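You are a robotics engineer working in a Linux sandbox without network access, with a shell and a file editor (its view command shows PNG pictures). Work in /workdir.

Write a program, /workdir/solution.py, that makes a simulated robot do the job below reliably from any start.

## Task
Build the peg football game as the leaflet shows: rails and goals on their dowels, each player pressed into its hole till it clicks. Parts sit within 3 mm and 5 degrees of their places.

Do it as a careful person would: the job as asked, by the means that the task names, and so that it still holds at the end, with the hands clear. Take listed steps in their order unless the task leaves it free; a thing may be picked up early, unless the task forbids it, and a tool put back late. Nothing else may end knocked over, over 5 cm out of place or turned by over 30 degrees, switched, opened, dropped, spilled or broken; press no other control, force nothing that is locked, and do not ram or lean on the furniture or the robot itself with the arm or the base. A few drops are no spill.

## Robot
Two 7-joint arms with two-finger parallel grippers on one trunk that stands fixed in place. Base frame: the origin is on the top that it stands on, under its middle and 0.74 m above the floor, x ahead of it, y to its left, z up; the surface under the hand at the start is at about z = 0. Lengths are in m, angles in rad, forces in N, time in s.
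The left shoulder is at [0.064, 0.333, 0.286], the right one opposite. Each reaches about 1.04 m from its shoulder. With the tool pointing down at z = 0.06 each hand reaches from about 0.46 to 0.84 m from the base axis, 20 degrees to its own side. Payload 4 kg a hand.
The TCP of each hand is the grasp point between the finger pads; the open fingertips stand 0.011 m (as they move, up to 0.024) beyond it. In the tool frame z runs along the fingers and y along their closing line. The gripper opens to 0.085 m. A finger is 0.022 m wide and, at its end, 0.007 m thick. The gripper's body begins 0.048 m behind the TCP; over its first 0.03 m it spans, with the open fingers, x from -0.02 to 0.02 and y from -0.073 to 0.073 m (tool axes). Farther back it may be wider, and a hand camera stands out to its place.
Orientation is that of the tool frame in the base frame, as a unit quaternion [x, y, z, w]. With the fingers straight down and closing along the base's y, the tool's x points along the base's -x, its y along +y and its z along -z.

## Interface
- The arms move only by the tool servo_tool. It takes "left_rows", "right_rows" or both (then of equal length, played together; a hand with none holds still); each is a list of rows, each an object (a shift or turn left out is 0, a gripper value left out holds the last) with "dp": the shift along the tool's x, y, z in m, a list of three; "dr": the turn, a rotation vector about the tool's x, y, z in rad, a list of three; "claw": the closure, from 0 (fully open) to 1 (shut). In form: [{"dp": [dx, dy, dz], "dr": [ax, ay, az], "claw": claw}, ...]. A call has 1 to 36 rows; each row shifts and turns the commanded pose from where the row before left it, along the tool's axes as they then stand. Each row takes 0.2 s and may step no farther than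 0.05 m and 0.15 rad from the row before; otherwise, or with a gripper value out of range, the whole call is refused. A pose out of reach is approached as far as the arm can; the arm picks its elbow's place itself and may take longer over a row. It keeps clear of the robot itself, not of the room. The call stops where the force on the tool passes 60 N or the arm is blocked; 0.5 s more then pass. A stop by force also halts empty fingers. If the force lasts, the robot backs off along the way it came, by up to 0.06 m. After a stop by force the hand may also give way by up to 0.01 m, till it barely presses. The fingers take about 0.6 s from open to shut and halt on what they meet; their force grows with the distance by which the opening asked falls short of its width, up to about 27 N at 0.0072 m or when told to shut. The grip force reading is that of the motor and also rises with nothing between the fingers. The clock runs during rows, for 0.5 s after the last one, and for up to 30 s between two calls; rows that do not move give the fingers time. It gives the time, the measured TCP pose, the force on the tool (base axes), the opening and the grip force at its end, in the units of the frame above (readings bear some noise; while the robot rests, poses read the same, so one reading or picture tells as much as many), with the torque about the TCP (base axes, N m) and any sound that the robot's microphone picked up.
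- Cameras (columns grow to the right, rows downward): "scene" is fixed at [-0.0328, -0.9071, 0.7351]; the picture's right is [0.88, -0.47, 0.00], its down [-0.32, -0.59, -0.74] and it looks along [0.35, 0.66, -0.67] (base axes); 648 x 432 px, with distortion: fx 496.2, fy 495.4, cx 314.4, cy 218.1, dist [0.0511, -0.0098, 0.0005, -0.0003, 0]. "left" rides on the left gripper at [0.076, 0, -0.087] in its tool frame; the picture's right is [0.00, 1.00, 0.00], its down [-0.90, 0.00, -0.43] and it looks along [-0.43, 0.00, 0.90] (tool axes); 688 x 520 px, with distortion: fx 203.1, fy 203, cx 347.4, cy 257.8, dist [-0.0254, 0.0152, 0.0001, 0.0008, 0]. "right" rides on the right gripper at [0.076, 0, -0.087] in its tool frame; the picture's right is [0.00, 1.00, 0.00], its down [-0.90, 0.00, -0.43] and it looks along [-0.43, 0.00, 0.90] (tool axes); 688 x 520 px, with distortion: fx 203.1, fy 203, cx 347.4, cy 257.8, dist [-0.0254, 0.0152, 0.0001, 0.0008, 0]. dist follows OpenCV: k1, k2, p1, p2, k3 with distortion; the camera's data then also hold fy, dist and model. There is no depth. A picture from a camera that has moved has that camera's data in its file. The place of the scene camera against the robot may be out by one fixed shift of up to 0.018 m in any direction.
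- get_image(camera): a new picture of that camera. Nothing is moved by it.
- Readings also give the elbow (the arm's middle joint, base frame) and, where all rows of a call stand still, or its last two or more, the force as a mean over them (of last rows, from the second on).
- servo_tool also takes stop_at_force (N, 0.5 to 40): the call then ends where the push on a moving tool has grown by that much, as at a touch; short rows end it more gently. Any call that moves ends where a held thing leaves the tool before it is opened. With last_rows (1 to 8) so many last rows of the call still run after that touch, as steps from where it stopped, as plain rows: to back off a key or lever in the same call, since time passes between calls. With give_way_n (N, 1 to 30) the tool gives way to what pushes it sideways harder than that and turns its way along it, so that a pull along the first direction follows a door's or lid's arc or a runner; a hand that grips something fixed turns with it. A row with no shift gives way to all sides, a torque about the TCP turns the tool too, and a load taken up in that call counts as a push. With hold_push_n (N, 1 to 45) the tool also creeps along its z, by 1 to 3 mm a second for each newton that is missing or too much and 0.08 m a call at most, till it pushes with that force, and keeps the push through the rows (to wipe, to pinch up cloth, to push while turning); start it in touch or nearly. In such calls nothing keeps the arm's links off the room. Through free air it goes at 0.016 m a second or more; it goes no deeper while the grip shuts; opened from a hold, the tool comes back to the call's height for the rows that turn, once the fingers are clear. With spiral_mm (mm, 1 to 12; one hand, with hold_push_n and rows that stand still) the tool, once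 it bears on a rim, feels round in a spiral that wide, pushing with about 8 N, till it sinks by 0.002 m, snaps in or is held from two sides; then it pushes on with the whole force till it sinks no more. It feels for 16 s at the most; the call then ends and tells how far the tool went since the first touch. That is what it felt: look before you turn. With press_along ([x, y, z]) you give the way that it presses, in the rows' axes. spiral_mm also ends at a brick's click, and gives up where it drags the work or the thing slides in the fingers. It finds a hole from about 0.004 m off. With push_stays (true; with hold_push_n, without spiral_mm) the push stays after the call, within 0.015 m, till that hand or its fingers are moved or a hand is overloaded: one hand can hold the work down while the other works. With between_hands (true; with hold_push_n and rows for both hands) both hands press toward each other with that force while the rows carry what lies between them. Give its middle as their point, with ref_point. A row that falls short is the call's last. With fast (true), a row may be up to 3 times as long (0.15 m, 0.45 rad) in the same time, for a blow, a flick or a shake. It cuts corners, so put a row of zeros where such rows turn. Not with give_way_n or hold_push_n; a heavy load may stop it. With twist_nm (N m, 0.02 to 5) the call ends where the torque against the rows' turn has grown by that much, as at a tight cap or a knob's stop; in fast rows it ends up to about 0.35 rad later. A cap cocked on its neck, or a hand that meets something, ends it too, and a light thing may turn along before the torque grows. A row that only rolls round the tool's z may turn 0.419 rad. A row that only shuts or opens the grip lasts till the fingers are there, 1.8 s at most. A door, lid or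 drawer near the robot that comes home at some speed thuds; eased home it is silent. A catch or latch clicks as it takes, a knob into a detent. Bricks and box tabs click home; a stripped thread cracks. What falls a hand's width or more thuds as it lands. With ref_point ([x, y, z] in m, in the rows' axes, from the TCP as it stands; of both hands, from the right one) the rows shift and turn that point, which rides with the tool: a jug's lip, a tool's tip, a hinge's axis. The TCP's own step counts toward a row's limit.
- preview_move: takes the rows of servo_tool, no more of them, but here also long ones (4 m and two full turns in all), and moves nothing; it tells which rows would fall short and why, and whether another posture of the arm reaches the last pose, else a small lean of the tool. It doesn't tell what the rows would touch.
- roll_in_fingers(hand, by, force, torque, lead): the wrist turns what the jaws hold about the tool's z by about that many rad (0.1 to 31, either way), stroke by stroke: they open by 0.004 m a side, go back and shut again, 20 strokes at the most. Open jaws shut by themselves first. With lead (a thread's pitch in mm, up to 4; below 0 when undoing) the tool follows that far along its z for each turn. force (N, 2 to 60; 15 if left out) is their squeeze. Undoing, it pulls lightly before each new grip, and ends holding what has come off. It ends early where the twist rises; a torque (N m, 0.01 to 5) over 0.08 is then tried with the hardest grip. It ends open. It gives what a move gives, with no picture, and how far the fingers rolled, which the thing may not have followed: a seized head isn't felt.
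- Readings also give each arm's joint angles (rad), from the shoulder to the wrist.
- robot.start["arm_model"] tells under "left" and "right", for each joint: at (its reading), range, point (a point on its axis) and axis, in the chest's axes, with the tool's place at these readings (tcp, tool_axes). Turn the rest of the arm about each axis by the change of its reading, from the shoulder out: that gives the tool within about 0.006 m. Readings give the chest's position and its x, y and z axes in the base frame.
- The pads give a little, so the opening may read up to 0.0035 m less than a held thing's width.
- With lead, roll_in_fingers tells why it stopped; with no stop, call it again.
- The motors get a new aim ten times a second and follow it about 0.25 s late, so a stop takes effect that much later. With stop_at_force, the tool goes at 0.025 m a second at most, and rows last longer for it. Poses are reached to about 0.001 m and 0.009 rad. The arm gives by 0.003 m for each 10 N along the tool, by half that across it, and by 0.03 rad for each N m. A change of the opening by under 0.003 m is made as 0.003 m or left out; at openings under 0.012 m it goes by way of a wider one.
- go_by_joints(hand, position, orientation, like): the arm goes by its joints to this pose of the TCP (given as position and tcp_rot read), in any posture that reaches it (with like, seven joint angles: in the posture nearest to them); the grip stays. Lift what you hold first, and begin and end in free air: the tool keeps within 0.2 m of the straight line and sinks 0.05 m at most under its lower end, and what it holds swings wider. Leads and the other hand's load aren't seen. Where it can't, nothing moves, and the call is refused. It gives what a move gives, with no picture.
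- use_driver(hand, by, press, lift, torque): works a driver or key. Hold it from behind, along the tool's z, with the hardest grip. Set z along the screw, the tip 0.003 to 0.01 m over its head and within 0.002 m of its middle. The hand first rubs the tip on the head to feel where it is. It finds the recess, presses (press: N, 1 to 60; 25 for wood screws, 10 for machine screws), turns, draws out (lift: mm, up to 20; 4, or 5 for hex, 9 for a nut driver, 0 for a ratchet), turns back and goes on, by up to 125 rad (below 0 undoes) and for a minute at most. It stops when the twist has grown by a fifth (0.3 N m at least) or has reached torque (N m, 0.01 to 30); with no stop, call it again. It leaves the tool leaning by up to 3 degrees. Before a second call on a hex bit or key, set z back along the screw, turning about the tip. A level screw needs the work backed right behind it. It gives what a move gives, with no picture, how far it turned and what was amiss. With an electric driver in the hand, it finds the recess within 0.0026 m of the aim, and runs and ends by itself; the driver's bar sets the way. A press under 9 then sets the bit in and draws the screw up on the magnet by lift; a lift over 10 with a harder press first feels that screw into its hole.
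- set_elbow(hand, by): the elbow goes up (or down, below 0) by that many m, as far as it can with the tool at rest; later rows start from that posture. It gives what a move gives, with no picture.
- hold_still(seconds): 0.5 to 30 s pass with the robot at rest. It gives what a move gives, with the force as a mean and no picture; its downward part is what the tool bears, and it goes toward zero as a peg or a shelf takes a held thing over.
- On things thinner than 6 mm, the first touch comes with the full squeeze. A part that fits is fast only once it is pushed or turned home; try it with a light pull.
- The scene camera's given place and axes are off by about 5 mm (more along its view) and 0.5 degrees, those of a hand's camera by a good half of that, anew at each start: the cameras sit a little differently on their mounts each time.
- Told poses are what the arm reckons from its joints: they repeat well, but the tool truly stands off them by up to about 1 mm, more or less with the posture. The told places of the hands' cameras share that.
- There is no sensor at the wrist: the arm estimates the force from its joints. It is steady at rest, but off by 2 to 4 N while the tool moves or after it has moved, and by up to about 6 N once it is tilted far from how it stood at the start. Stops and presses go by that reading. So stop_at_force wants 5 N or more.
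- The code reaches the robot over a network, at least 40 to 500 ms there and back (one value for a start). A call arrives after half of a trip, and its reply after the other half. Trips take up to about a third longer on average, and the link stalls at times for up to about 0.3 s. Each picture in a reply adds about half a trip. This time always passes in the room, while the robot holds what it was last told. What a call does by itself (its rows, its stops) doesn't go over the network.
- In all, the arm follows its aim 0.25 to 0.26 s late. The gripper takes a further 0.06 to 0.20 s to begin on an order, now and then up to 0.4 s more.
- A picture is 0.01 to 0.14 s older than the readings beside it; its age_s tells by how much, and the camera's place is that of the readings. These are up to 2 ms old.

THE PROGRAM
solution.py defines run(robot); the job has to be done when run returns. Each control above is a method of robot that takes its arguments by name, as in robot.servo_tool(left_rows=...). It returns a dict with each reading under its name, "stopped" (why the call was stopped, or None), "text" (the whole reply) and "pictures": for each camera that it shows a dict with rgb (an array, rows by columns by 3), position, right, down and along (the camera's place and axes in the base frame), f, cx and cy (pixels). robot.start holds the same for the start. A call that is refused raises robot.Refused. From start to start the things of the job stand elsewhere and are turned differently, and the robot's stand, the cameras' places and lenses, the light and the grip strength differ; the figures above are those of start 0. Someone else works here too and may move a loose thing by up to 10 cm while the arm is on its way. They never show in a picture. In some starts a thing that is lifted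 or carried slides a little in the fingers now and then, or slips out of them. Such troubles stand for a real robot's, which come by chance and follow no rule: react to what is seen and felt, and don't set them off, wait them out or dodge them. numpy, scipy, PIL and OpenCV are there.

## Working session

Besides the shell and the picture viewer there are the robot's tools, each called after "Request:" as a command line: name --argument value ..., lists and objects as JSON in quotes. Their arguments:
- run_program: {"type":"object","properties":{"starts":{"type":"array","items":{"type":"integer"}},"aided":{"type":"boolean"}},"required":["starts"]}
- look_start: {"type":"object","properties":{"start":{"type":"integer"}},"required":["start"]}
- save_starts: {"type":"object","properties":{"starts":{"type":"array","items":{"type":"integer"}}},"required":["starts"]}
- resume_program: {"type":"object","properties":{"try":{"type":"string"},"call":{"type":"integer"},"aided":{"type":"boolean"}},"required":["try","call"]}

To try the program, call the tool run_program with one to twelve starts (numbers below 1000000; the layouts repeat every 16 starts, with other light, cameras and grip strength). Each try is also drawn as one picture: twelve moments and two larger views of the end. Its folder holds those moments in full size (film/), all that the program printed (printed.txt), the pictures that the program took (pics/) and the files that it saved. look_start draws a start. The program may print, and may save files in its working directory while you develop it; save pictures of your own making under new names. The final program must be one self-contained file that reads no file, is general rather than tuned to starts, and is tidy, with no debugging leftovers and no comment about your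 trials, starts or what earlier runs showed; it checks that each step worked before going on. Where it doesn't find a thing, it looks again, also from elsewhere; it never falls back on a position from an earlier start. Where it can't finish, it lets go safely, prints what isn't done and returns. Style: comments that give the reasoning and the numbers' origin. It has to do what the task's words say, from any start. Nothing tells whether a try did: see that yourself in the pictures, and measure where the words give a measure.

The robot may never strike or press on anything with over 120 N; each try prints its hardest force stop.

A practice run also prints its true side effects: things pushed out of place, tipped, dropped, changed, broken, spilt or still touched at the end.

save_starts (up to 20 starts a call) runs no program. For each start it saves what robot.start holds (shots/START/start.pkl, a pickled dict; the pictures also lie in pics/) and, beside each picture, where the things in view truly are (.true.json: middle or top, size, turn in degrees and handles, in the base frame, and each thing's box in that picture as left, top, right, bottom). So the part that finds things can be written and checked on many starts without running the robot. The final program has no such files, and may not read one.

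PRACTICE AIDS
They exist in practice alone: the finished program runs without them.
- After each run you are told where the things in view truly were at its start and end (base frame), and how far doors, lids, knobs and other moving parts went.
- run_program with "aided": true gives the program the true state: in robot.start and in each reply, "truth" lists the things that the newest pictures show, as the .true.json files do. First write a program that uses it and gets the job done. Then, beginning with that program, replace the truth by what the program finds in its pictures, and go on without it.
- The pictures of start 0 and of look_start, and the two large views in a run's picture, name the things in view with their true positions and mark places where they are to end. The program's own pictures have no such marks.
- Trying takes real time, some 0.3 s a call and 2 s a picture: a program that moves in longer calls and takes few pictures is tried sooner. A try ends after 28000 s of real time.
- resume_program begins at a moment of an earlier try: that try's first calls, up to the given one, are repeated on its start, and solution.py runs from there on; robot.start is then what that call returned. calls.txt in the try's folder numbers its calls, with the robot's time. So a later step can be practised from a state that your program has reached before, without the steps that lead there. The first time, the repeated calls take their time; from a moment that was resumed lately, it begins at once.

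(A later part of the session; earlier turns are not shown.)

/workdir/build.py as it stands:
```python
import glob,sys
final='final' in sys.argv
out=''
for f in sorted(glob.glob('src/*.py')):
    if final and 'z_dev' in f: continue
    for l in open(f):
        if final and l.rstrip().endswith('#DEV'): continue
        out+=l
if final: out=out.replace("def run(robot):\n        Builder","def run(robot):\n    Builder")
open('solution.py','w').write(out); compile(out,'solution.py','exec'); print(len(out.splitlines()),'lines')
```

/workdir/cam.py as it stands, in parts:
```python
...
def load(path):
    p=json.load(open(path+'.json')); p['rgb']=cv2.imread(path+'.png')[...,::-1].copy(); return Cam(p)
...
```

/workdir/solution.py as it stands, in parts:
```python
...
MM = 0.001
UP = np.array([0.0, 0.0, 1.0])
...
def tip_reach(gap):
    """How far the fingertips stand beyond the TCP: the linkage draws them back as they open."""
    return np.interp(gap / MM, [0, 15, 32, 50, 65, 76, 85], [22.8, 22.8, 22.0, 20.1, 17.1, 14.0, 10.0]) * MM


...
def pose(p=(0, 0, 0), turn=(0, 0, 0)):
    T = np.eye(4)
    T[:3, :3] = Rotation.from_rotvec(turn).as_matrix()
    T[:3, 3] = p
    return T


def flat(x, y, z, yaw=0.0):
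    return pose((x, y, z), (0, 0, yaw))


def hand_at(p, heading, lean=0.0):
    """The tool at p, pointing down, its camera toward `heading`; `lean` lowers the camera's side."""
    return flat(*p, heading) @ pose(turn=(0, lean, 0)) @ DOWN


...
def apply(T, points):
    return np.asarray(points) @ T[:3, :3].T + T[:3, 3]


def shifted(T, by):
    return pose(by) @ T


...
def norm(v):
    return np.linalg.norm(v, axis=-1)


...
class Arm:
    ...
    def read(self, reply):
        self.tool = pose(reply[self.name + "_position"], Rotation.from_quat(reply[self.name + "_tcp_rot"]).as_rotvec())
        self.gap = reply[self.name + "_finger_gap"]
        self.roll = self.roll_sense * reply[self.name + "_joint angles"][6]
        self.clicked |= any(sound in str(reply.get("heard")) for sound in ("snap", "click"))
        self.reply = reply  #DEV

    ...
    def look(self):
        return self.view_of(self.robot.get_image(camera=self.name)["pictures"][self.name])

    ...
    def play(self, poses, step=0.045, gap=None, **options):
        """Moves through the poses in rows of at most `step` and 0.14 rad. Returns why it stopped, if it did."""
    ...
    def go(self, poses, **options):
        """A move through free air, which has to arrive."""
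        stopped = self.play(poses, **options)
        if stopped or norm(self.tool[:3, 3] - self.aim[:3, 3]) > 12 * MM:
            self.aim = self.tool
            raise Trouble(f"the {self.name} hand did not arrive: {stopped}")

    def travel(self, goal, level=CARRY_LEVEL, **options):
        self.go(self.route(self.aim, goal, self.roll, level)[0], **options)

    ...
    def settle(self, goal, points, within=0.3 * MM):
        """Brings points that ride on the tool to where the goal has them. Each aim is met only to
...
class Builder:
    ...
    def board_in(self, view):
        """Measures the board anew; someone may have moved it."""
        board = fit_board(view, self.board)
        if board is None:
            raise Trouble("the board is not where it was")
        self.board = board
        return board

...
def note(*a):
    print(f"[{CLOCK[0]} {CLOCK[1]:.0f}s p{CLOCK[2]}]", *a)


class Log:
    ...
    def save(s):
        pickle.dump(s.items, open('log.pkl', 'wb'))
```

```bash
cd /workdir; grep -v "the force on the tool changed" runs/007_start0/printed.txt | cut -c1-190
```

```text
[0 0s p0] found red player [ 256.2 -588.1   15. ] 0 0.9
[0 0s p0] found red player [ 311.81 -588.09   15.  ] 0 0.76
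[0 0s p0] found red player [ 311.8  -535.63   15.  ] 0 0.69
[0 0s p0] found blue player [ 256.21 -429.62   15.  ] 0 0.82
[0 0s p0] found blue player [ 256.18 -535.41   15.  ] 0 0.96
[0 0s p0] found blue player [ 256.14 -482.59   15.  ] 0 0.93
[0 0s p0] found blue player [ 311.99 -482.67   15.  ] 0 0.84
[0 0s p0] found blue player [ 312.03 -429.64   15.  ] 0 0.72
[0 0s p0] found goal [ 375.11 -509.51    5.32] -180 0.99
[0 0s p0] found goal [ 435.92 -509.88    4.58] 179 0.91
[0 0s p0] found end rail [330.65  28.96   2.77] 0 0.98
[0 0s p0] found end rail [330.52  81.06   2.75] 0 0.98
[0 0s p0] found side rail [331.64 176.13   3.69] 0 0.92
[0 0s p0] found side rail [331.21 128.83   3.48] 0 0.9
[2 14s p0] plan the red player at (-105, 0) mm on the board right 0.7 [ 311.81 -588.09   15.  ] grip [ 0.   0.  26.8] 0.0 headings [-45.   8.]
[11 31s p4] mount [ 1.02 -0.58  3.29] [-0.1  -0.16 -0.01] 0.0037109902650073355 [0.09 0.22]
[13 34s p5] above [2.82 0.15 0.  ] 0.7 32
[16 38s p6] both [-0.2   0.03  1.12] 0.85 96 [ 314.43 -587.91   16.12]
[17 38s p6] settled 1 0.34
[18 40s p6] gripped 14.8 [-1.7, 0.8, -0.4] [-0.57 -1.1  27.18]
[23 46s p8] in hand [ 0.14 -0.16 -0.01] [ 0.03 -0.08  0.  ] 0.92 44 14.8
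[29 51s p8] settled 5 1.01
[30 53s p8] stage 1 True [ 0.33 -0.07  4.72] [-1.0, 0.8, 0.2] False
[31 56s p8] stage 2 [0.23 0.13 0.32] [-0.7, 0.9, 1.4] True
[33 56s p9] seat [ 0.18 -0.14  0.02] 0.88 59
[35 58s p9] plan the red player at (-65, 55) mm on the board right 0.08 [ 311.8  -535.63   15.  ] grip [ 2.12  0.   28.11] 8.0 headings [-45.   8.]
[37 60s p10] above [ 3.01 -0.43  0.  ] 0.83 38
[40 63s p11] both [-0.22 -0.01  1.3 ] 0.88 99 [ 314.59 -536.08   16.3 ]
[43 65s p11] settled 3 0.39
[44 66s p11] gripped 14.8 [1.1, 0.0, -0.4] [ 2.06 -0.94 27.59]
[49 72s p13] in hand [-0.31 -0.1   0.04] [ 0.01 -0.1   0.  ] 0.9 43 14.8
[55 76s p13] settled 5 1.0
[56 79s p13] stage 1 True [ 0.25 -0.26  5.68] [0.0, 0.4, -0.2] False
[57 81s p13] stage 2 [ 0.15 -0.26 -0.02] [0.1, 0.0, 1.4] True
[59 82s p14] seat [ 0.05 -0.13 -0.05] 0.88 59
[61 83s p14] plan the red player at (-45, 0) mm on the board right 0.0 [ 256.2 -588.1   15. ] grip [ 0.   0.  26.8] 0.0 headings [-60.  23.]
[63 86s p15] above [3.31 0.27 0.  ] 0.7 32
[66 89s p16] both [-0.13  0.14  0.89] 0.84 95 [ 259.38 -587.69   15.89]
[66 89s p16] settled 0 0.4
[67 90s p16] gripped 14.8 [-1.0, 0.4, 1.9] [ 0.23  0.17 26.51]
[72 96s p18] in hand [ 0.47 -0.06 -0.01] [0.02 0.03 0.  ] 0.94 45 14.8
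[78 101s p18] settled 5 0.62
[79 103s p18] stage 1 True [-0.06  0.02  7.53] [-0.6, 1.5, 0.4] False
[81 104s p19] in hand [-0.14  0.14 -0.04] [-0.02  0.39  0.  ] 0.92 44 14.8
[82 105s p19] settled 1 0.24
[83 107s p19] stage 1 True [0.02 0.04 7.74] [0.6, 1.7, 1.3] False
[84 116s p19] spiral stopped in row 3 (right hand): it sank and bears again, or is held from two sides; the commanded pose is now the measured one None
[84 116s p19] after spiral [ 1.42 -1.76  4.34]
[85 118s p19] stage 2 [ 1.52 -1.76  4.24] [-1.0, 1.7, 0.5] False
[87 119s p20] seat [-0.22 -0.86  4.19] 0.67 45
[90 126s p20] pressed 0.01 [ 1.35 -0.48  3.66] [-0.7, 0.9, 4.7] False
[93 128s p21] found red player [ 203.95 -431.59   15.  ] 0 0.82
[94 128s p21] plan the red player at (-65, -55) mm on the board right 0.37 [ 203.95 -431.59   15.  ] grip [ 4.25  0.   28.87] 15.0 headings [-30.  53.]
[96 133s p22] above [0.02 2.75 0.  ] 0.7 47
[99 136s p23] both [ 0.23 -1.04  0.13] 0.51 68 [ 204.19 -429.89   15.13]
[103 140s p23] settled 4 0.46
[104 141s p23] gripped 14.8 [-0.9, 0.1, -0.5] [ 3.1   0.09 28.12]
[109 147s p25] in hand [0.71 0.1  0.07] [-0.02 -0.69 -0.  ] 0.8 39 14.8
[111 149s p25] settled 2 0.27
[112 151s p25] stage 1 True [-0.43 -0.28  5.14] [-1.8, -0.1, 0.9] False
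[113 154s p25] stage 2 [-0.43 -0.58 -0.46] [-1.7, -0.2, 2.1] True
[115 155s p26] seat [ 0.   -0.01  0.5 ] 0.84 56
[122 170s p29] found red player [ 204.06 -535.55   15.  ] 0 0.73
[122 170s p29] found red player [ 204.39 -483.2    15.  ] 0 0.75
[122 170s p29] found blue player [ 203.98 -587.9    15.  ] 0 0.78
[123 170s p29] plan the red player at (20, -55) mm on the board right 0.08 [ 204.06 -535.55   15.  ] grip [ 2.12  0.   28.11] 8.0 headings [-60.  23.]
[125 176s p30] above [-0.06 -0.06 -0.  ] 0.75 50
[128 178s p31] both [0.62 0.19 0.61] 0.84 113 [ 204.62 -535.42   15.61]
[129 179s p31] settled 1 0.54
[130 180s p31] gripped 14.8 [-0.7, 0.5, -0.5] [ 1.34  0.19 28.67]
[135 188s p33] in hand [0.38 0.05 0.03] [-0.   -0.29  0.  ] 0.88 42 14.8
[140 192s p33] settled 5 0.23
[141 194s p33] stage 1 True [-0.1   0.13  6.85] [-0.7, -0.2, 0.1] False
[142 196s p33] stage 2 [0.9  0.33 3.95] [-0.4, 0.4, -0.1] False
[144 197s p34] seat [ 0.12 -0.09  3.37] 0.84 56
[147 204s p34] pressed 0.01 [0.07 0.33 3.5 ] [-0.8, 0.4, 3.9] False
[149 205s p34] plan the red player at (65, 55) mm on the board right 0.27 [ 204.39 -483.2    15.  ] grip [ 2.12  0.   28.11] 8.0 headings [-45.  38.]
[151 208s p35] above [-2.67 -0.07 -0.  ] 0.57 38
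the red player at (65, 55) mm on the board: the red player is not where it was
[157 222s p38] found red player [ 204.43 -483.17   15.  ] 0 0.76
[158 222s p38] plan the red player at (65, 55) mm on the board right 0.27 [ 204.43 -483.17   15.  ] grip [ 2.12  0.   28.11] 8.0 headings [-45.  38.]
[160 227s p39] above [-3.32 -0.12 -0.  ] 0.6 40
the red player at (65, 55) mm on the board: the red player is not where it was
[166 241s p42] found red player [ 204.14 -482.89   15.  ] 0 0.75
[167 241s p42] plan the red player at (65, 55) mm on the board right 0.27 [ 204.14 -482.89   15.  ] grip [ 4.25  0.   28.87] 15.0 headings [-45.  38.]
[169 246s p43] above [-1.64 -0.44 -0.  ] 0.51 34
the red player at (65, 55) mm on the board: the red player is not where it was
[170 246s p43] plan the blue player at (105, 0) mm on the board right 0.0 [ 203.98 -587.9    15.  ] grip [ 0.   0.  26.8] 0.0 headings [-60.  38.]
[172 247s p44] above [-0.14  0.44 -0.  ] 0.78 52
[175 250s p45] both [0.45 0.12 0.53] 0.9 121 [ 204.29 -587.34   15.53]
[176 251s p45] settled 1 0.43
[177 252s p45] gripped 14.8 [-0.3, 0.3, 0.6] [-0.64 -0.25 27.47]
[182 260s p47] in hand [ 0.09 -0.03  0.03] [ 0.03 -0.08  0.  ] 0.94 45 14.8
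[184 261s p47] settled 2 0.18
[185 264s p47] stage 1 True [0.23 0.46 6.14] [-0.8, 0.6, 0.2] False
[186 266s p47] stage 2 [0.13 0.36 3.64] [-0.5, 0.6, 1.5] False
[188 267s p48] seat [0.29 0.14 2.82] 0.88 59
[191 273s p48] pressed 0.01 [0.63 0.03 0.28] [-0.5, -0.1, 3.9] True
[193 274s p48] plan the blue player at (65, -55) mm on the board right 0.01 [ 311.99 -482.67   15.  ] grip [ 0.   0.  26.8] 0.0 headings [-30.  53.]
[195 277s p49] above [ 2.05 -1.45 -0.  ] 0.84 56
[198 280s p50] both [0.15 0.21 0.7 ] 0.87 117 [ 314.2 -483.9   15.7]
[199 281s p50] settled 1 0.42
[200 282s p50] gripped 14.8 [0.1, -0.2, 0.3] [ 0.05 -0.25 26.11]
[205 289s p52] in hand [0.02 0.32 0.06] [-0.06 -0.36 -0.  ] 0.96 47 14.8
[211 294s p52] settled 5 0.49
[212 296s p52] stage 1 True [-0.55  0.03  5.94] [-0.2, -0.6, 0.7] False
[213 298s p52] stage 2 [-0.45 -0.27 -0.06] [-0.7, -0.2, 1.3] True
[215 300s p53] seat [-0.01  0.01  0.14] 0.9 60
[217 301s p53] plan the blue player at (45, 0) mm on the board right 0.0 [ 256.18 -535.41   15.  ] grip [ 0.   0.  26.8] 0.0 headings [-45.  38.]
[219 304s p54] above [ 2.69 -0.55 -0.  ] 0.9 60
[222 307s p55] both [0.35 0.29 0.87] 0.93 124 [ 259.22 -535.67   15.87]
[222 307s p55] settled 0 0.31
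[223 308s p55] gripped 14.8 [-0.3, 1.3, 0.7] [ 0.2  -0.11 27.33]
[228 314s p57] in hand [-0.07 -0.01  0.01] [0.01 0.17 0.  ] 0.94 45 14.8
[231 317s p57] settled 3 0.24
[232 319s p57] stage 1 True [-0.   0.3  5.9] [0.9, 0.4, -0.6] False
[233 321s p57] stage 2 [-0.   0.3  0.4] [0.8, -0.1, 1.0] True
[235 322s p58] seat [0.26 0.07 0.23] 0.94 63
[237 324s p58] plan the blue player at (20, 55) mm on the board right 0.08 [ 312.03 -429.64   15.  ] grip [ 2.12  0.   28.11] 8.0 headings [-15.  38.]
[239 326s p59] above [ 2.08 -2.57 -0.  ] 0.93 62
[242 329s p60] both [0.11 0.23 0.7 ] 0.9 121 [ 314.22 -431.99   15.7 ]
[243 330s p60] settled 1 0.5
[244 331s p60] gripped 14.8 [-0.6, -0.3, -0.5] [ 1.48 -0.27 28.87]
[249 336s p62] in hand [ 0.16 -0.16  0.03] [ 0.03 -0.35  0.  ] 0.96 46 14.8
[255 341s p62] settled 5 0.56
[256 343s p62] stage 1 True [0.1  0.23 6.28] [-0.4, 0.1, -0.4] False
[257 346s p62] stage 2 [ 0.1  -0.07 -0.22] [-1.0, 0.5, 1.8] True
[259 347s p63] seat [ 0.25  0.11 -0.04] 0.9 60
[261 348s p63] plan the blue player at (-20, 55) mm on the board right 0.08 [ 256.14 -482.59   15.  ] grip [ 2.12  0.   28.11] 8.0 headings [-45.  53.]
[263 351s p64] above [ 2.97 -1.35 -0.  ] 0.87 58
[266 354s p65] both [0.38 0.25 0.94] 0.89 119 [ 259.49 -483.69   15.94]
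[272 359s p65] settled 5 0.66
[273 360s p65] gripped 14.8 [-0.6, -0.2, -1.4] [ 2.47  0.28 28.  ]
[278 366s p67] in hand [-0.22  0.02  0.06] [ 0.  -0.6  0. ] 0.92 44 14.8
[284 371s p67] settled 5 0.85
[285 373s p67] stage 1 True [0.21 0.73 5.56] [0.3, -0.5, -0.2] False
[286 375s p67] stage 2 [0.21 0.63 2.76] [-0.1, -0.4, -2.3] False
[288 376s p68] seat [0.13 0.04 2.12] 0.79 53
[291 383s p68] pressed 0.17 [0.67 0.04 0.48] [-0.1, -0.5, 2.1] True
[293 384s p68] plan the blue player at (-20, -55) mm on the board right 0.09 [ 256.21 -429.62   15.  ] grip [ 2.12  0.   28.11] 8.0 headings [-30.  53.]
[295 387s p69] above [ 2.48 -1.97 -0.  ] 0.91 61
[298 390s p70] both [0.16 0.06 0.59] 0.91 122 [ 258.85 -431.53   15.59]
[304 394s p70] settled 5 0.83
[305 396s p70] gripped 14.8 [-0.8, -0.2, -1.2] [ 1.2  -0.55 28.31]
[310 402s p72] in hand [ 0.21 -0.01  0.01] [ 0.01 -0.06  0.  ] 0.77 37 14.8
[316 406s p72] settled 5 0.85
[317 408s p72] stage 1 True [0.08 0.05 6.9 ] [-0.2, -0.8, -0.7] False
[318 411s p72] stage 2 [0.28 0.25 4.6 ] [-0.2, -0.5, 0.1] False
[320 412s p73] seat [ 0.32 -0.18  4.58] 0.93 62
[323 418s p73] pressed 0.02 [3.13 1.59 3.76] [-1.0, -2.0, 2.9] False
[325 419s p73] plan the goal at (-137.5, 0) mm on the board right 0.13 [ 375.11 -509.51    5.32] grip [ 0.   0.  31.3] 0.0 headings [ 0. 98.]
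[327 422s p74] above [ 1.4  -0.55  0.  ] 0.98 114
the goal at (-137.5, 0) mm on the board: the goal faces the other way
[328 422s p74] plan the goal at (-137.5, 0) mm on the board right 0.36 [ 376.51 -510.05    5.32] grip [-0.37  0.   32.66] 8.0 headings [180.  98.]
[330 427s p75] above [ 0.3   0.66 -0.  ] 0.99 115
[333 430s p76] both [ 0.03 -0.1   0.35] 0.59 147 [ 376.84 -509.49    5.67]
[339 435s p76] settled 5 0.97
[340 441s p76] gripped 49.2 [-2.1, -1.5, 11.3] [ 2.8  -0.62 31.34]
the goal at (-137.5, 0) mm on the board: the fingers closed on nothing
[343 444s p76] plan the goal at (-137.5, 0) mm on the board right 0.36 [ 376.84 -509.49    5.67] grip [-0.37  0.   32.66] 8.0 headings [180.  98.]
[345 445s p77] above [-1.05  0.95 -0.  ] 0.08 9
the goal at (-137.5, 0) mm on the board: the goal is not where it was
[346 445s p77] plan the goal at (137.5, 0) mm on the board right 0.41 [ 435.92 -509.88    4.58] grip [ 0.52 -0.   32.95] 10.0 headings [ -1. -82.]
[348 451s p78] above [ 0.71 -0.4   0.  ] 0.98 114
the goal at (137.5, 0) mm on the board: the goal faces the other way
[349 451s p78] plan the goal at (137.5, 0) mm on the board right 0.45 [ 436.63 -510.28    4.58] grip [-0.37  0.   32.66] 8.0 headings [180. -82.]
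[351 456s p79] above [0.65 0.55 0.  ] 0.88 121
[354 459s p80] both [-0.13 -0.02  0.15] 0.91 242 [ 437.14 -509.75    4.74]
[357 462s p80] settled 3 0.4
[358 463s p80] gripped 64.0 [-0.1, 0.5, 0.5] [ 4.12 -0.76 32.6 ]
[363 470s p82] in hand [ 0.84  0.01 -0.03] [ 0.01 -0.75  0.  ] 0.53 41 64.0
[369 474s p82] settled 5 0.58
[370 477s p82] stage 1 True [0.34 0.2  4.87] [0.3, 3.4, 0.0] False
[371 479s p82] stage 2 [0.14 0.2  4.87] [0.0, 3.2, -0.2] False
[373 480s p83] seat [-0.23  0.06 -0.01] 0.8 107
[376 487s p83] pressed 0.16 [-0.65 -2.17 -0.32] [-0.3, -0.4, 1.5] False
[378 488s p83] plan the end rail at (-158, 0) mm on the board right 0.04 [330.65  28.96   2.77] grip [ 0.   0.  26.8] 0.0 headings [-0.  8.]
[380 490s p84] above [-0.3   3.43  0.  ] 0.86 87
[383 493s p85] both [-0.48  0.18  1.56] 0.95 164 [329.87  32.57   4.34]
[386 496s p85] settled 3 0.55
[387 497s p85] gripped 14.1 [-0.2, 0.8, -0.4] [-0.29  0.13 25.97]
[392 503s p87] in hand [-0.83 -0.    0.04] [ 0.   -0.42 -0.08] 0.75 39 14.1
[398 508s p87] settled 5 1.18
[399 511s p87] stage 1 False [ 0.45 -0.59 -0.98] [-1.6, -0.4, 4.6] False
[400 512s p87] stage 2 [ 0.65 -0.59 -0.98] [-0.4, -0.3, 1.8] False
[402 513s p88] seat [ 0.33  0.05  5.32  0.32 -0.25  3.66] 0.66 45
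[405 520s p88] pressed 0.01 [-0.25  0.38 -0.45] [-0.3, 0.8, 1.3] False
[408 527s p88] pressed 0.16 [-0.33  0.64  0.87] [0.2, -0.7, 2.5] False
[410 528s p88] plan the end rail at (158, 0) mm on the board right 1.16 [330.52  81.06   2.75] grip [-59.88   0.    28.11] 8.0 headings [-0.  8.]
[412 532s p89] above [-0.76  3.86  0.  ] 1.0 69
[415 535s p90] both [0.04 0.   2.19] 1.0 141 [329.8   84.93   4.94]
[416 536s p90] settled 1 0.47
[417 537s p90] gripped 14.1 [0.1, -0.3, -1.0] [63.45  0.35 19.87]
[422 542s p92] in hand [-0.39 -0.24  0.15] [ 0.04  0.07 -0.17] 0.82 47 14.1
[428 546s p92] settled 5 0.97
[429 550s p92] stage 1 True [-0.2   0.02 -0.53] [-0.1, 0.0, 0.8] False
[430 552s p92] stage 2 [-0.1   0.12 -0.63] [-0.2, -0.1, 0.7] False
[432 553s p93] seat [-0.04 -0.01 -0.37 -0.04  0.18 -0.05] 0.96 70
[435 560s p93] pressed 0.02 [ 0.23 -0.12 -0.17] [-0.8, 0.6, 2.8] False
[438 567s p93] pressed 0.02 [-1.08  0.73 -0.17] [-0.8, -0.4, 1.7] False
[440 568s p93] plan the side rail at (0, -103) mm on the board right 0.13 [331.21 128.83   3.48] grip [ 0.   0.  26.8] 0.0 headings [-0. 98.]
[442 571s p94] above [-1.86  4.59  0.  ] 1.0 105
[445 574s p95] both [0.62 0.06 0.9 ] 0.98 172 [329.98 133.49   4.38]
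[446 574s p95] settled 1 0.45
[447 576s p95] gripped 14.1 [0.8, 0.8, 0.3] [-0.01  0.36 27.02]
[452 582s p97] in hand [-0.06 -0.02  0.12] [ 0.01 -1.16 -0.18] 0.69 37 14.1
[458 587s p97] settled 5 0.73
[459 589s p97] stage 1 True [0.54 0.68 6.21] [-0.2, -3.1, 0.5] False
[460 592s p97] stage 2 [0.54 0.98 0.51] [0.4, -1.1, 0.3] False
[462 593s p98] seat [ 0.06 -0.14  6.88  0.06 -0.41  6.26] 0.74 49
[465 600s p98] pressed 0.16 [ 0.42  0.63 -0.55] [-0.3, 0.6, 1.5] False
[468 608s p98] pressed 0.04 [-0.34  0.1  -0.35] [-0.5, -1.1, 1.4] False
[470 609s p98] plan the side rail at (0, 103) mm on the board right 0.63 [331.64 176.13   3.69] grip [ 6.57  0.   29.26] 22.0 headings [-0. 98.]
[472 613s p99] above [-2.77  5.2   0.  ] 0.98 105
[475 616s p100] both [0.75 0.28 1.22] 0.97 215 [329.62 181.61   4.91]
[476 617s p100] settled 1 0.6
[477 619s p100] gripped 14.1 [-1.3, -0.1, -0.2] [ 5.11  0.63 28.81]
[482 625s p102] in hand [ 0.77 -0.34 -0.36] [ 0.06 -1.63 -0.17] 0.86 86 14.1
[488 630s p102] settled 5 0.68
[489 632s p102] stage 1 True [-0.23  0.92  5.93] [-2.1, -1.5, 2.7] False
[490 635s p102] stage 2 [-0.53  1.62 -0.27] [-1.6, 0.0, 3.2] False
[492 636s p103] seat [ 0.03 -0.18  0.87  0.03 -0.19  0.28] 0.78 91
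[495 644s p103] pressed 0.83 [2.43 0.29 0.06] [-0.2, 0.3, 2.1] False
[498 651s p103] pressed 0.04 [-1.04  0.3  -0.23] [-0.8, -0.6, 2.0] False
```

View /workdir/runs/007_start0/film.png

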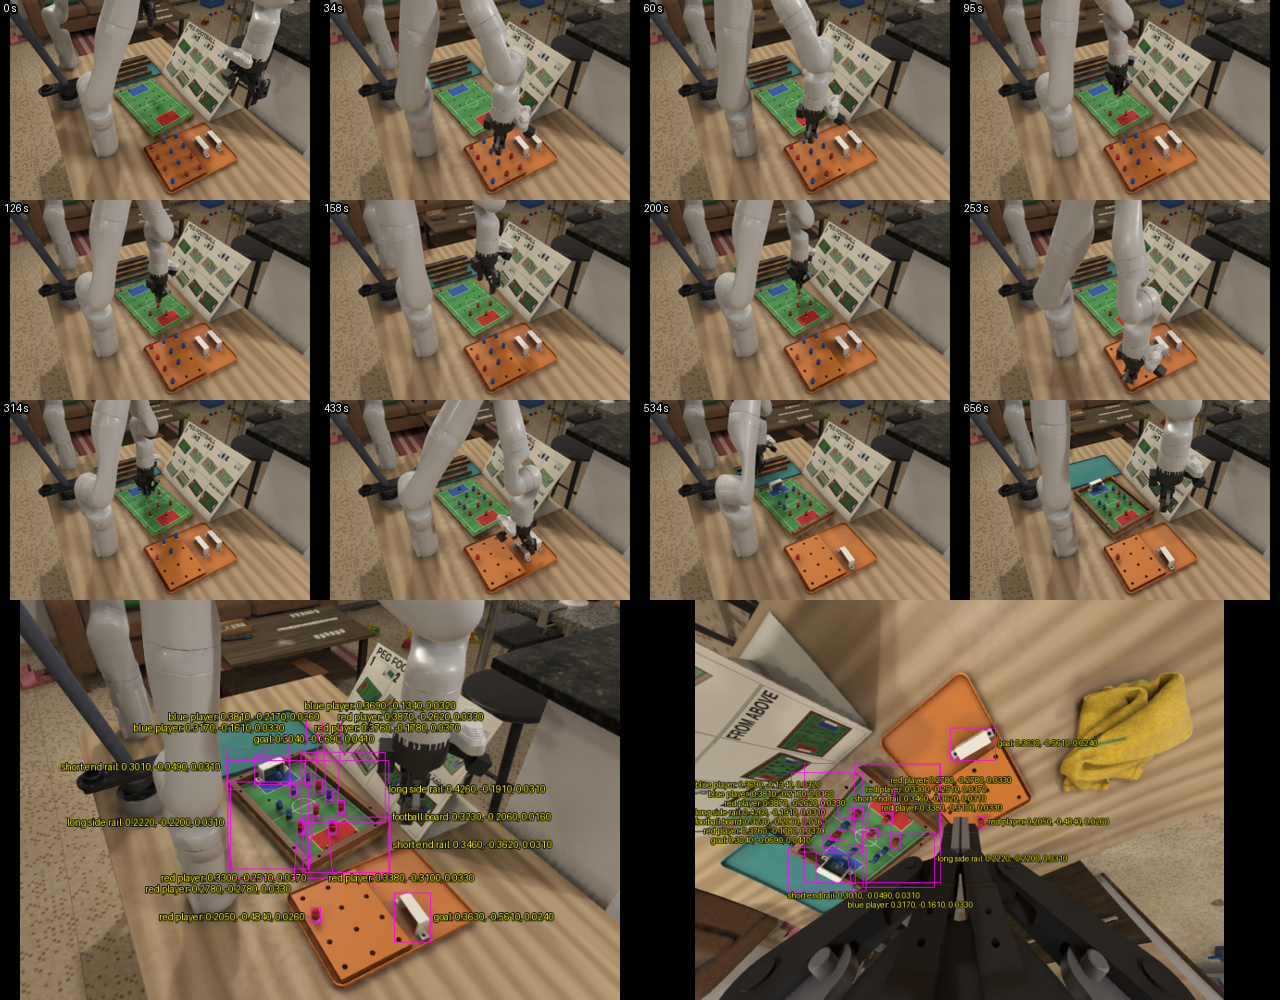

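```bash
cd /workdir && cat > tr.py <<'E'
import pickle,sys,glob,numpy as np
d=glob.glob(f'runs/{sys.argv[1]}_*')[0]; L=pickle.load(open(d+'/log.pkl','rb'))
for i in map(int,sys.argv[3:]):
    n,k,r=L[i]; print(i,n,r.get('time_s'))
    for t in r.get('truth',[]):
        if sys.argv[2] in t['name']: print('   ',{a:b for a,b in t.items() if a not in('box','size')})
E
python3 tr.py 007 player 87 144 320 492; python3 tr.py 007 goal 330 331 332 333 340 345; ls runs/007_start0/pics | head; sed -n '86,92p' runs/007_start0/calls.txt
```

```text
87 get_image None
    {'name': 'red player', 'centre': [0.339, -0.31, 0.033], 'yaw': -37.0, 'tilt': 0, 'foot_top_z': [0.011, 0.054]}
    {'name': 'red player', 'centre': [0.331, -0.252, 0.037], 'yaw': -8.0, 'tilt': 2, 'foot_top_z': [0.015, 0.059]}
    {'name': 'red player', 'centre': [0.205, -0.536, 0.026], 'yaw': -90.0, 'tilt': 0, 'foot_top_z': [0.005, 0.047]}
    {'name': 'red player', 'centre': [0.279, -0.279, 0.033], 'yaw': -38.0, 'tilt': 0, 'foot_top_z': [0.011, 0.054]}
    {'name': 'red player', 'centre': [0.205, -0.432, 0.026], 'yaw': -90.0, 'tilt': 0, 'foot_top_z': [0.005, 0.047]}
    {'name': 'red player', 'centre': [0.205, -0.484, 0.026], 'yaw': -90.0, 'tilt': 0, 'foot_top_z': [0.005, 0.047]}
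    {'name': 'blue player', 'centre': [0.26, -0.432, 0.026], 'yaw': -90.0, 'tilt': 0, 'foot_top_z': [0.005, 0.047]}
    {'name': 'blue player', 'centre': [0.26, -0.536, 0.026], 'yaw': -90.0, 'tilt': 0, 'foot_top_z': [0.005, 0.047]}
    {'name': 'blue player', 'centre': [0.315, -0.484, 0.026], 'yaw': -90.0, 'tilt': 0, 'foot_top_z': [0.005, 0.047]}
144 get_image None
    {'name': 'red player', 'centre': [0.339, -0.31, 0.033], 'yaw': -37.0, 'tilt': 0, 'foot_top_z': [0.011, 0.054]}
    {'name': 'red player', 'centre': [0.331, -0.252, 0.037], 'yaw': -8.0, 'tilt': 3, 'foot_top_z': [0.015, 0.059]}
    {'name': 'red player', 'centre': [0.376, -0.178, 0.037], 'yaw': -8.0, 'tilt': 3, 'foot_top_z': [0.015, 0.059]}
    {'name': 'red player', 'centre': [0.279, -0.279, 0.033], 'yaw': -38.0, 'tilt': 0, 'foot_top_z': [0.011, 0.054]}
    {'name': 'red player', 'centre': [0.388, -0.262, 0.033], 'yaw': -5.0, 'tilt': 2, 'foot_top_z': [0.011, 0.054]}
    {'name': 'red player', 'centre': [0.205, -0.484, 0.026], 'yaw': -90.0, 'tilt': 0, 'foot_top_z': [0.005, 0.047]}
    {'name': 'blue player', 'centre': [0.26, -0.432, 0.026], 'yaw': -90.0, 'tilt': 0, 'foot_top_z': [0.005, 0.047]}
    {'name': 'blue player', 'centre': [0.26, -0.536, 0.026], 'yaw': -90.0, 'tilt': 0, 'foot_top_z': [0.005, 0.047]}
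    {'name': 'blue player', 'centre': [0.315, -0.484, 0.026], 'yaw': -90.0, 'tilt': 0, 'foot_top_z': [0.005, 0.047]}
320 get_image None
    {'name': 'red player', 'centre': [0.339, -0.31, 0.033], 'yaw': -37.0, 'tilt': 0, 'foot_top_z': [0.011, 0.054]}
    {'name': 'red player', 'centre': [0.331, -0.252, 0.037], 'yaw': -8.0, 'tilt': 2, 'foot_top_z': [0.015, 0.059]}
    {'name': 'red player', 'centre': [0.376, -0.178, 0.037], 'yaw': -7.0, 'tilt': 3, 'foot_top_z': [0.015, 0.059]}
    {'name': 'red player', 'centre': [0.279, -0.279, 0.033], 'yaw': -38.0, 'tilt': 0, 'foot_top_z': [0.011, 0.054]}
    {'name': 'red player', 'centre': [0.387, -0.263, 0.033], 'yaw': -5.0, 'tilt': 1, 'foot_top_z': [0.011, 0.054]}
    {'name': 'red player', 'centre': [0.205, -0.484, 0.026], 'yaw': -90.0, 'tilt': 0, 'foot_top_z': [0.005, 0.047]}
    {'name': 'blue player', 'centre': [0.381, -0.218, 0.037], 'yaw': -7.0, 'tilt': 1, 'foot_top_z': [0.015, 0.059]}
    {'name': 'blue player', 'centre': [0.317, -0.162, 0.033], 'yaw': -7.0, 'tilt': 0, 'foot_top_z': [0.011, 0.054]}
    {'name': 'blue player', 'centre': [0.369, -0.134, 0.032], 'yaw': -7.0, 'tilt': 0, 'foot_top_z': [0.011, 0.054]}
492 get_image None
    {'name': 'red player', 'centre': [0.338, -0.31, 0.033], 'yaw': -37.0, 'tilt': 0, 'foot_top_z': [0.011, 0.054]}
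    {'name': 'red player', 'centre': [0.33, -0.251, 0.037], 'yaw': -8.0, 'tilt': 2, 'foot_top_z': [0.015, 0.059]}
    {'name': 'red player', 'centre': [0.376, -0.178, 0.037], 'yaw': -7.0, 'tilt': 2, 'foot_top_z': [0.015, 0.059]}
    {'name': 'red player', 'centre': [0.278, -0.278, 0.033], 'yaw': -38.0, 'tilt': 0, 'foot_top_z': [0.011, 0.054]}
    {'name': 'red player', 'centre': [0.387, -0.262, 0.033], 'yaw': -5.0, 'tilt': 0, 'foot_top_z': [0.011, 0.054]}
    {'name': 'red player', 'centre': [0.205, -0.484, 0.026], 'yaw': -90.0, 'tilt': 0, 'foot_top_z': [0.005, 0.047]}
    {'name': 'blue player', 'centre': [0.381, -0.217, 0.036], 'yaw': -7.0, 'tilt': 2, 'foot_top_z': [0.015, 0.058]}
    {'name': 'blue player', 'centre': [0.317, -0.161, 0.033], 'yaw': -8.0, 'tilt': 0, 'foot_top_z': [0.011, 0.054]}
    {'name': 'blue player', 'centre': [0.369, -0.134, 0.032], 'yaw': -7.0, 'tilt': 0, 'foot_top_z': [0.011, 0.054]}
330 get_image None
    {'name': 'goal', 'centre': [0.377, -0.51, 0.024], 'yaw': 0.0, 'tilt': 0, 'foot_top_z': [0.004, 0.044]}
    {'name': 'goal', 'centre': [0.437, -0.51, 0.024], 'yaw': 0.0, 'tilt': 0, 'foot_top_z': [0.004, 0.044]}
331 servo_tool 428.9
    {'name': 'goal', 'centre': [0.371, -0.558, 0.024], 'yaw': -1.0, 'tilt': 0, 'foot_top_z': [0.004, 0.044]}
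    {'name': 'goal', 'centre': [0.437, -0.51, 0.024], 'yaw': 0.0, 'tilt': 0, 'foot_top_z': [0.004, 0.044]}
332 servo_tool 430.3
    {'name': 'goal', 'centre': [0.371, -0.534, 0.024], 'yaw': 4.0, 'tilt': 0, 'foot_top_z': [0.004, 0.044]}
    {'name': 'goal', 'centre': [0.437, -0.51, 0.024], 'yaw': 0.0, 'tilt': 0, 'foot_top_z': [0.004, 0.044]}
333 get_image None
    {'name': 'goal', 'centre': [0.371, -0.534, 0.024], 'yaw': 4.0, 'tilt': 0, 'foot_top_z': [0.004, 0.044]}
    {'name': 'goal', 'centre': [0.437, -0.51, 0.024], 'yaw': 0.0, 'tilt': 0, 'foot_top_z': [0.004, 0.044]}
340 servo_tool 440.6
    {'name': 'goal', 'centre': [0.366, -0.524, 0.024], 'yaw': 4.0, 'tilt': 0, 'foot_top_z': [0.004, 0.044]}
    {'name': 'goal', 'centre': [0.437, -0.51, 0.024], 'yaw': 0.0, 'tilt': 0, 'foot_top_z': [0.004, 0.044]}
345 get_image None
    {'name': 'goal', 'centre': [0.363, -0.561, 0.024], 'yaw': -4.0, 'tilt': 0, 'foot_top_z': [0.004, 0.044]}
    {'name': 'goal', 'centre': [0.437, -0.51, 0.024], 'yaw': 0.0, 'tilt': 0, 'foot_top_z': [0.004, 0.044]}
000_left.json
000_left.png
000_right.json
000_right.png
000_scene.json
000_scene.png
007_right.json
007_right.png
009_right.json
009_right.png
86 119.3 s servo_tool
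87 119.4 s get_image
88 120.3 s servo_tool
89 121.7 s servo_tool
90 125.5 s servo_tool
91 126.3 s servo_tool
92 127.9 s servo_tool
```

```bash
cd /workdir && cat > exp.py <<'E'
"""python3 exp.py RUN file.py : solution.py = sources + experiment(b) with the arm model of that run"""
import sys,glob,pickle,subprocess
subprocess.run(['python3','build.py'])
d=glob.glob(f'runs/{sys.argv[1]}_*')[0]; L=pickle.load(open(d+'/log.pkl','rb'))
s=open('solution.py').read()+'\n'+open(sys.argv[2]).read()+f'''

def run(robot):
    robot = Log(robot)
    robot.start = dict(robot.start, arm_model={L[0][2]['arm_model']!r})
    robot.start["chest position"] = {L[0][2]['chest position']!r}
    try:
        experiment(Builder(robot))
    finally:
        robot.save()
'''
open('solution.py','w').write(s); compile(s,'s','exec')
E
cat > x1.py <<'E'
def tr(a,p):
    T=[t for t in a.reply.get('truth',[]) if 'player' in t['name'] and norm(np.array(t['centre'][:2])-p[:2])<0.01]
    return [(t['centre'],t['tilt'],t['foot_top_z']) for t in T]
def experiment(b):
    a=b.arms[0]; b.arm=a; a.mount=pose(np.array([1.02,-0.58,3.29])*MM,np.radians([-0.1,-0.16,-0.01]))
    b.board=flat(0.323,-0.206,0.022,np.radians(98.4)); b.board_in(a.look())
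    for spot,mode in (((20,-55),'force'),((-45,0),'wiggle')):
        p=apply(b.board,np.array([*spot,32.9])*MM)
        tool=hand_at(p,0.4)@pose((0,0,-tip_reach(0)))
        a.travel(shifted(tool,0.012*UP),level=0.1,gap=0); a.look()
        a.settle(shifted(tool,0.006*UP),np.zeros((1,3)))
        def say(t): note(t,(a.tool[:3,3]-tool[:3,3])/MM,a.reply['right_contact_force'],a.reply.get('heard'),tr(a,p))
        if mode=='force':
            for z in (4,3,2,1,0,-2,-4,-6,-8,-10,-12,-14,-16):
                st=a.play([shifted(tool,z*MM*UP)],step=0.002); say(z)
                if st or a.tool[2,3]-tool[2,3]<0.001: break
        else:
            a.play([shifted(tool,-2*MM*UP)],step=0.002); say('on')
            for r in (1,2,3):
                for k in range(6):
                    a.play([shifted(tool,np.array([r*np.cos(k*np.pi/3),r*np.sin(k*np.pi/3),-2])*MM)]); say((r,k))
                if a.tool[2,3]-tool[2,3]<0.001: break
        a.go([shifted(tool,0.02*UP)]); say('up')
E
python3 exp.py 007 x1.py
```

```text
1154 lines
```

Request:
resume_program --try "007_start0" --call 148 --aided true

```text
start 0: the program ran to its end; ended at 242 s after 48 calls; force stops 0; side effects: none; picture: runs/008_start0/film.png
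truly, at the start (base frame, m): football board middle [0.323, -0.206, 0.016], turned 98.0 degrees; long side rail middle [0.33, 0.182, 0.014], turned 0.0 degrees; short end rail middle [0.33, 0.085, 0.014], turned 0.0 degrees; goal middle [0.377, -0.51, 0.024], turned 0.0 degrees; long side rail middle [0.33, 0.134, 0.014], turned 0.0 degrees; short end rail middle [0.33, 0.033, 0.014], turned 0.0 degrees; goal middle [0.437, -0.51, 0.024], turned 0.0 degrees; red player middle [0.315, -0.588, 0.026], turned -90.0 degrees; red player middle [0.26, -0.588, 0.026], turned -90.0 degrees; red player middle [0.205, -0.536, 0.026], turned -90.0 degrees; red player middle [0.315, -0.536, 0.026], turned -90.0 degrees; red player middle [0.205, -0.432, 0.026], turned -90.0 degrees; red player middle [0.205, -0.484, 0.026], turned -90.0 degrees; blue player middle [0.26, -0.432, 0.026], turned -90.0 degrees; blue player middle [0.26, -0.536, 0.026], turned -90.0 degrees; blue player middle [0.315, -0.484, 0.026], turned -90.0 degrees
truly, at the end (base frame, m): football board middle [0.324, -0.207, 0.016], turned 98.0 degrees; long side rail middle [0.33, 0.182, 0.014], turned 0.0 degrees; short end rail middle [0.33, 0.085, 0.014], turned 0.0 degrees; goal middle [0.377, -0.51, 0.024], turned 0.0 degrees; long side rail middle [0.33, 0.134, 0.014], turned 0.0 degrees; short end rail middle [0.33, 0.033, 0.014], turned 0.0 degrees; goal middle [0.437, -0.51, 0.024], turned 0.0 degrees; red player middle [0.339, -0.31, 0.033], turned -37.0 degrees; red player middle [0.331, -0.252, 0.034], turned -7.0 degrees; red player middle [0.376, -0.178, 0.036], turned -5.0 degrees; red player middle [0.279, -0.279, 0.033], turned -38.0 degrees; red player middle [0.387, -0.263, 0.033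], turned -5.0 degrees; red player middle [0.205, -0.484, 0.026], turned -90.0 degrees; blue player middle [0.26, -0.432, 0.026], turned -90.0 degrees; blue player middle [0.26, -0.536, 0.026], turned -90.0 degrees; blue player middle [0.315, -0.484, 0.026], turned -90.0 degrees
], 8, [0.014, 0.059])]
[18 218s p2] -14 [2.56 1.99 2.88] [-5.8, -2.1, 39.5] None [([0.377, -0.177, 0.036], 9, [0.013, 0.059])]
[19 219s p2] -16 [2.76 1.79 2.78] [-6.0, -1.0, 41.8] None [([0.377, -0.177, 0.036], 9, [0.013, 0.059])]
[20 220s p2] up [-0.74 -0.31 20.18] [-0.8, 0.7, -0.7] None [([0.376, -0.178, 0.036], 3, [0.014, 0.058])]
[28 226s p3] settled 5 0.99
[29 228s p3] on [1.63 0.76 3.58] [-2.2, 0.4, 16.1] None [([0.331, -0.251, 0.037], 4, [0.015, 0.059])]
[30 228s p3] (1, 0) [1.93 0.26 3.48] [-2.2, -1.4, 16.3] None [([0.332, -0.252, 0.037], 5, [0.014, 0.059])]
[31 229s p3] (1, 1) [2.03 0.36 3.48] [-2.3, -1.2, 16.4] None [([0.332, -0.252, 0.037], 5, [0.014, 0.059])]
[32 230s p3] (1, 2) [1.73 1.46 3.28] [-0.6, -0.9, 15.4] None [([0.332, -0.251, 0.036], 4, [0.014, 0.059])]
[33 231s p3] (1, 3) [1.63 1.36 3.28] [-0.3, 0.4, 15.3] None [([0.332, -0.251, 0.036], 4, [0.014, 0.059])]
[34 231s p3] (1, 4) [1.73 0.86 3.58] [-1.6, 1.1, 15.5] None [([0.332, -0.251, 0.036], 4, [0.014, 0.058])]
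[35 232s p3] (1, 5) [1.83 0.46 3.48] [-2.1, 0.4, 16.0] None [([0.332, -0.252, 0.036], 5, [0.014, 0.058])]
[36 233s p3] (2, 0) [2.03 0.46 3.48] [-3.8, -0.2, 16.7] None [([0.332, -0.252, 0.036], 5, [0.014, 0.058])]
[37 234s p3] (2, 1) [2.13 1.26 3.48] [-3.0, -2.2, 16.2] None [([0.332, -0.251, 0.036], 5, [0.014, 0.058])]
[38 234s p3] (2, 2) [1.43 2.76 3.28] [-1.0, -1.6, 15.4] None [([0.331, -0.25, 0.036], 5, [0.014, 0.058])]
[39 235s p3] (2, 3) [0.63 1.66 3.18] [-0.3, -0.2, 13.0] None [([0.331, -0.251, 0.036], 3, [0.014, 0.058])]
[40 236s p3] (2, 4) [ 1.33 -0.84  2.78] [-1.5, 0.7, 12.7] None [([0.331, -0.252, 0.036], 5, [0.014, 0.058])]
[41 237s p3] (2, 5) [ 1.73 -0.84  2.78] [-2.8, 1.2, 13.2] None [([0.331, -0.252, 0.036], 5, [0.014, 0.058])]
[42 238s p3] (3, 0) [ 2.43 -0.34  2.68] [-5.0, -2.3, 14.0] None [([0.332, -0.252, 0.036], 6, [0.013, 0.058])]
[43 238s p3] (3, 1) [1.63 2.76 2.48] [-2.1, -2.8, 12.9] None [([0.331, -0.25, 0.035], 5, [0.013, 0.058])]
[44 239s p3] (3, 2) [0.63 4.06 2.18] [-0.1, -1.6, 12.8] None [([0.331, -0.25, 0.035], 5, [0.013, 0.057])]
[45 240s p3] (3, 3) [-1.17  1.26  2.08] [0.2, -0.6, 9.6] None [([0.33, -0.251, 0.035], 0, [0.013, 0.056])]
[46 241s p3] (3, 4) [-0.37 -0.94  1.78] [-1.4, 1.1, 9.4] None [([0.33, -0.252, 0.035], 4, [0.013, 0.057])]
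[47 242s p3] (3, 5) [ 1.73 -1.04  1.48] [-3.4, 1.7, 10.4] None [([0.331, -0.252, 0.034], 6, [0.012, 0.057])]
[48 242s p3] up [-0.27  0.36 19.78] [0.0, -0.7, -0.8] None [([0.331, -0.252, 0.034], 5, [0.012, 0.057])]
```

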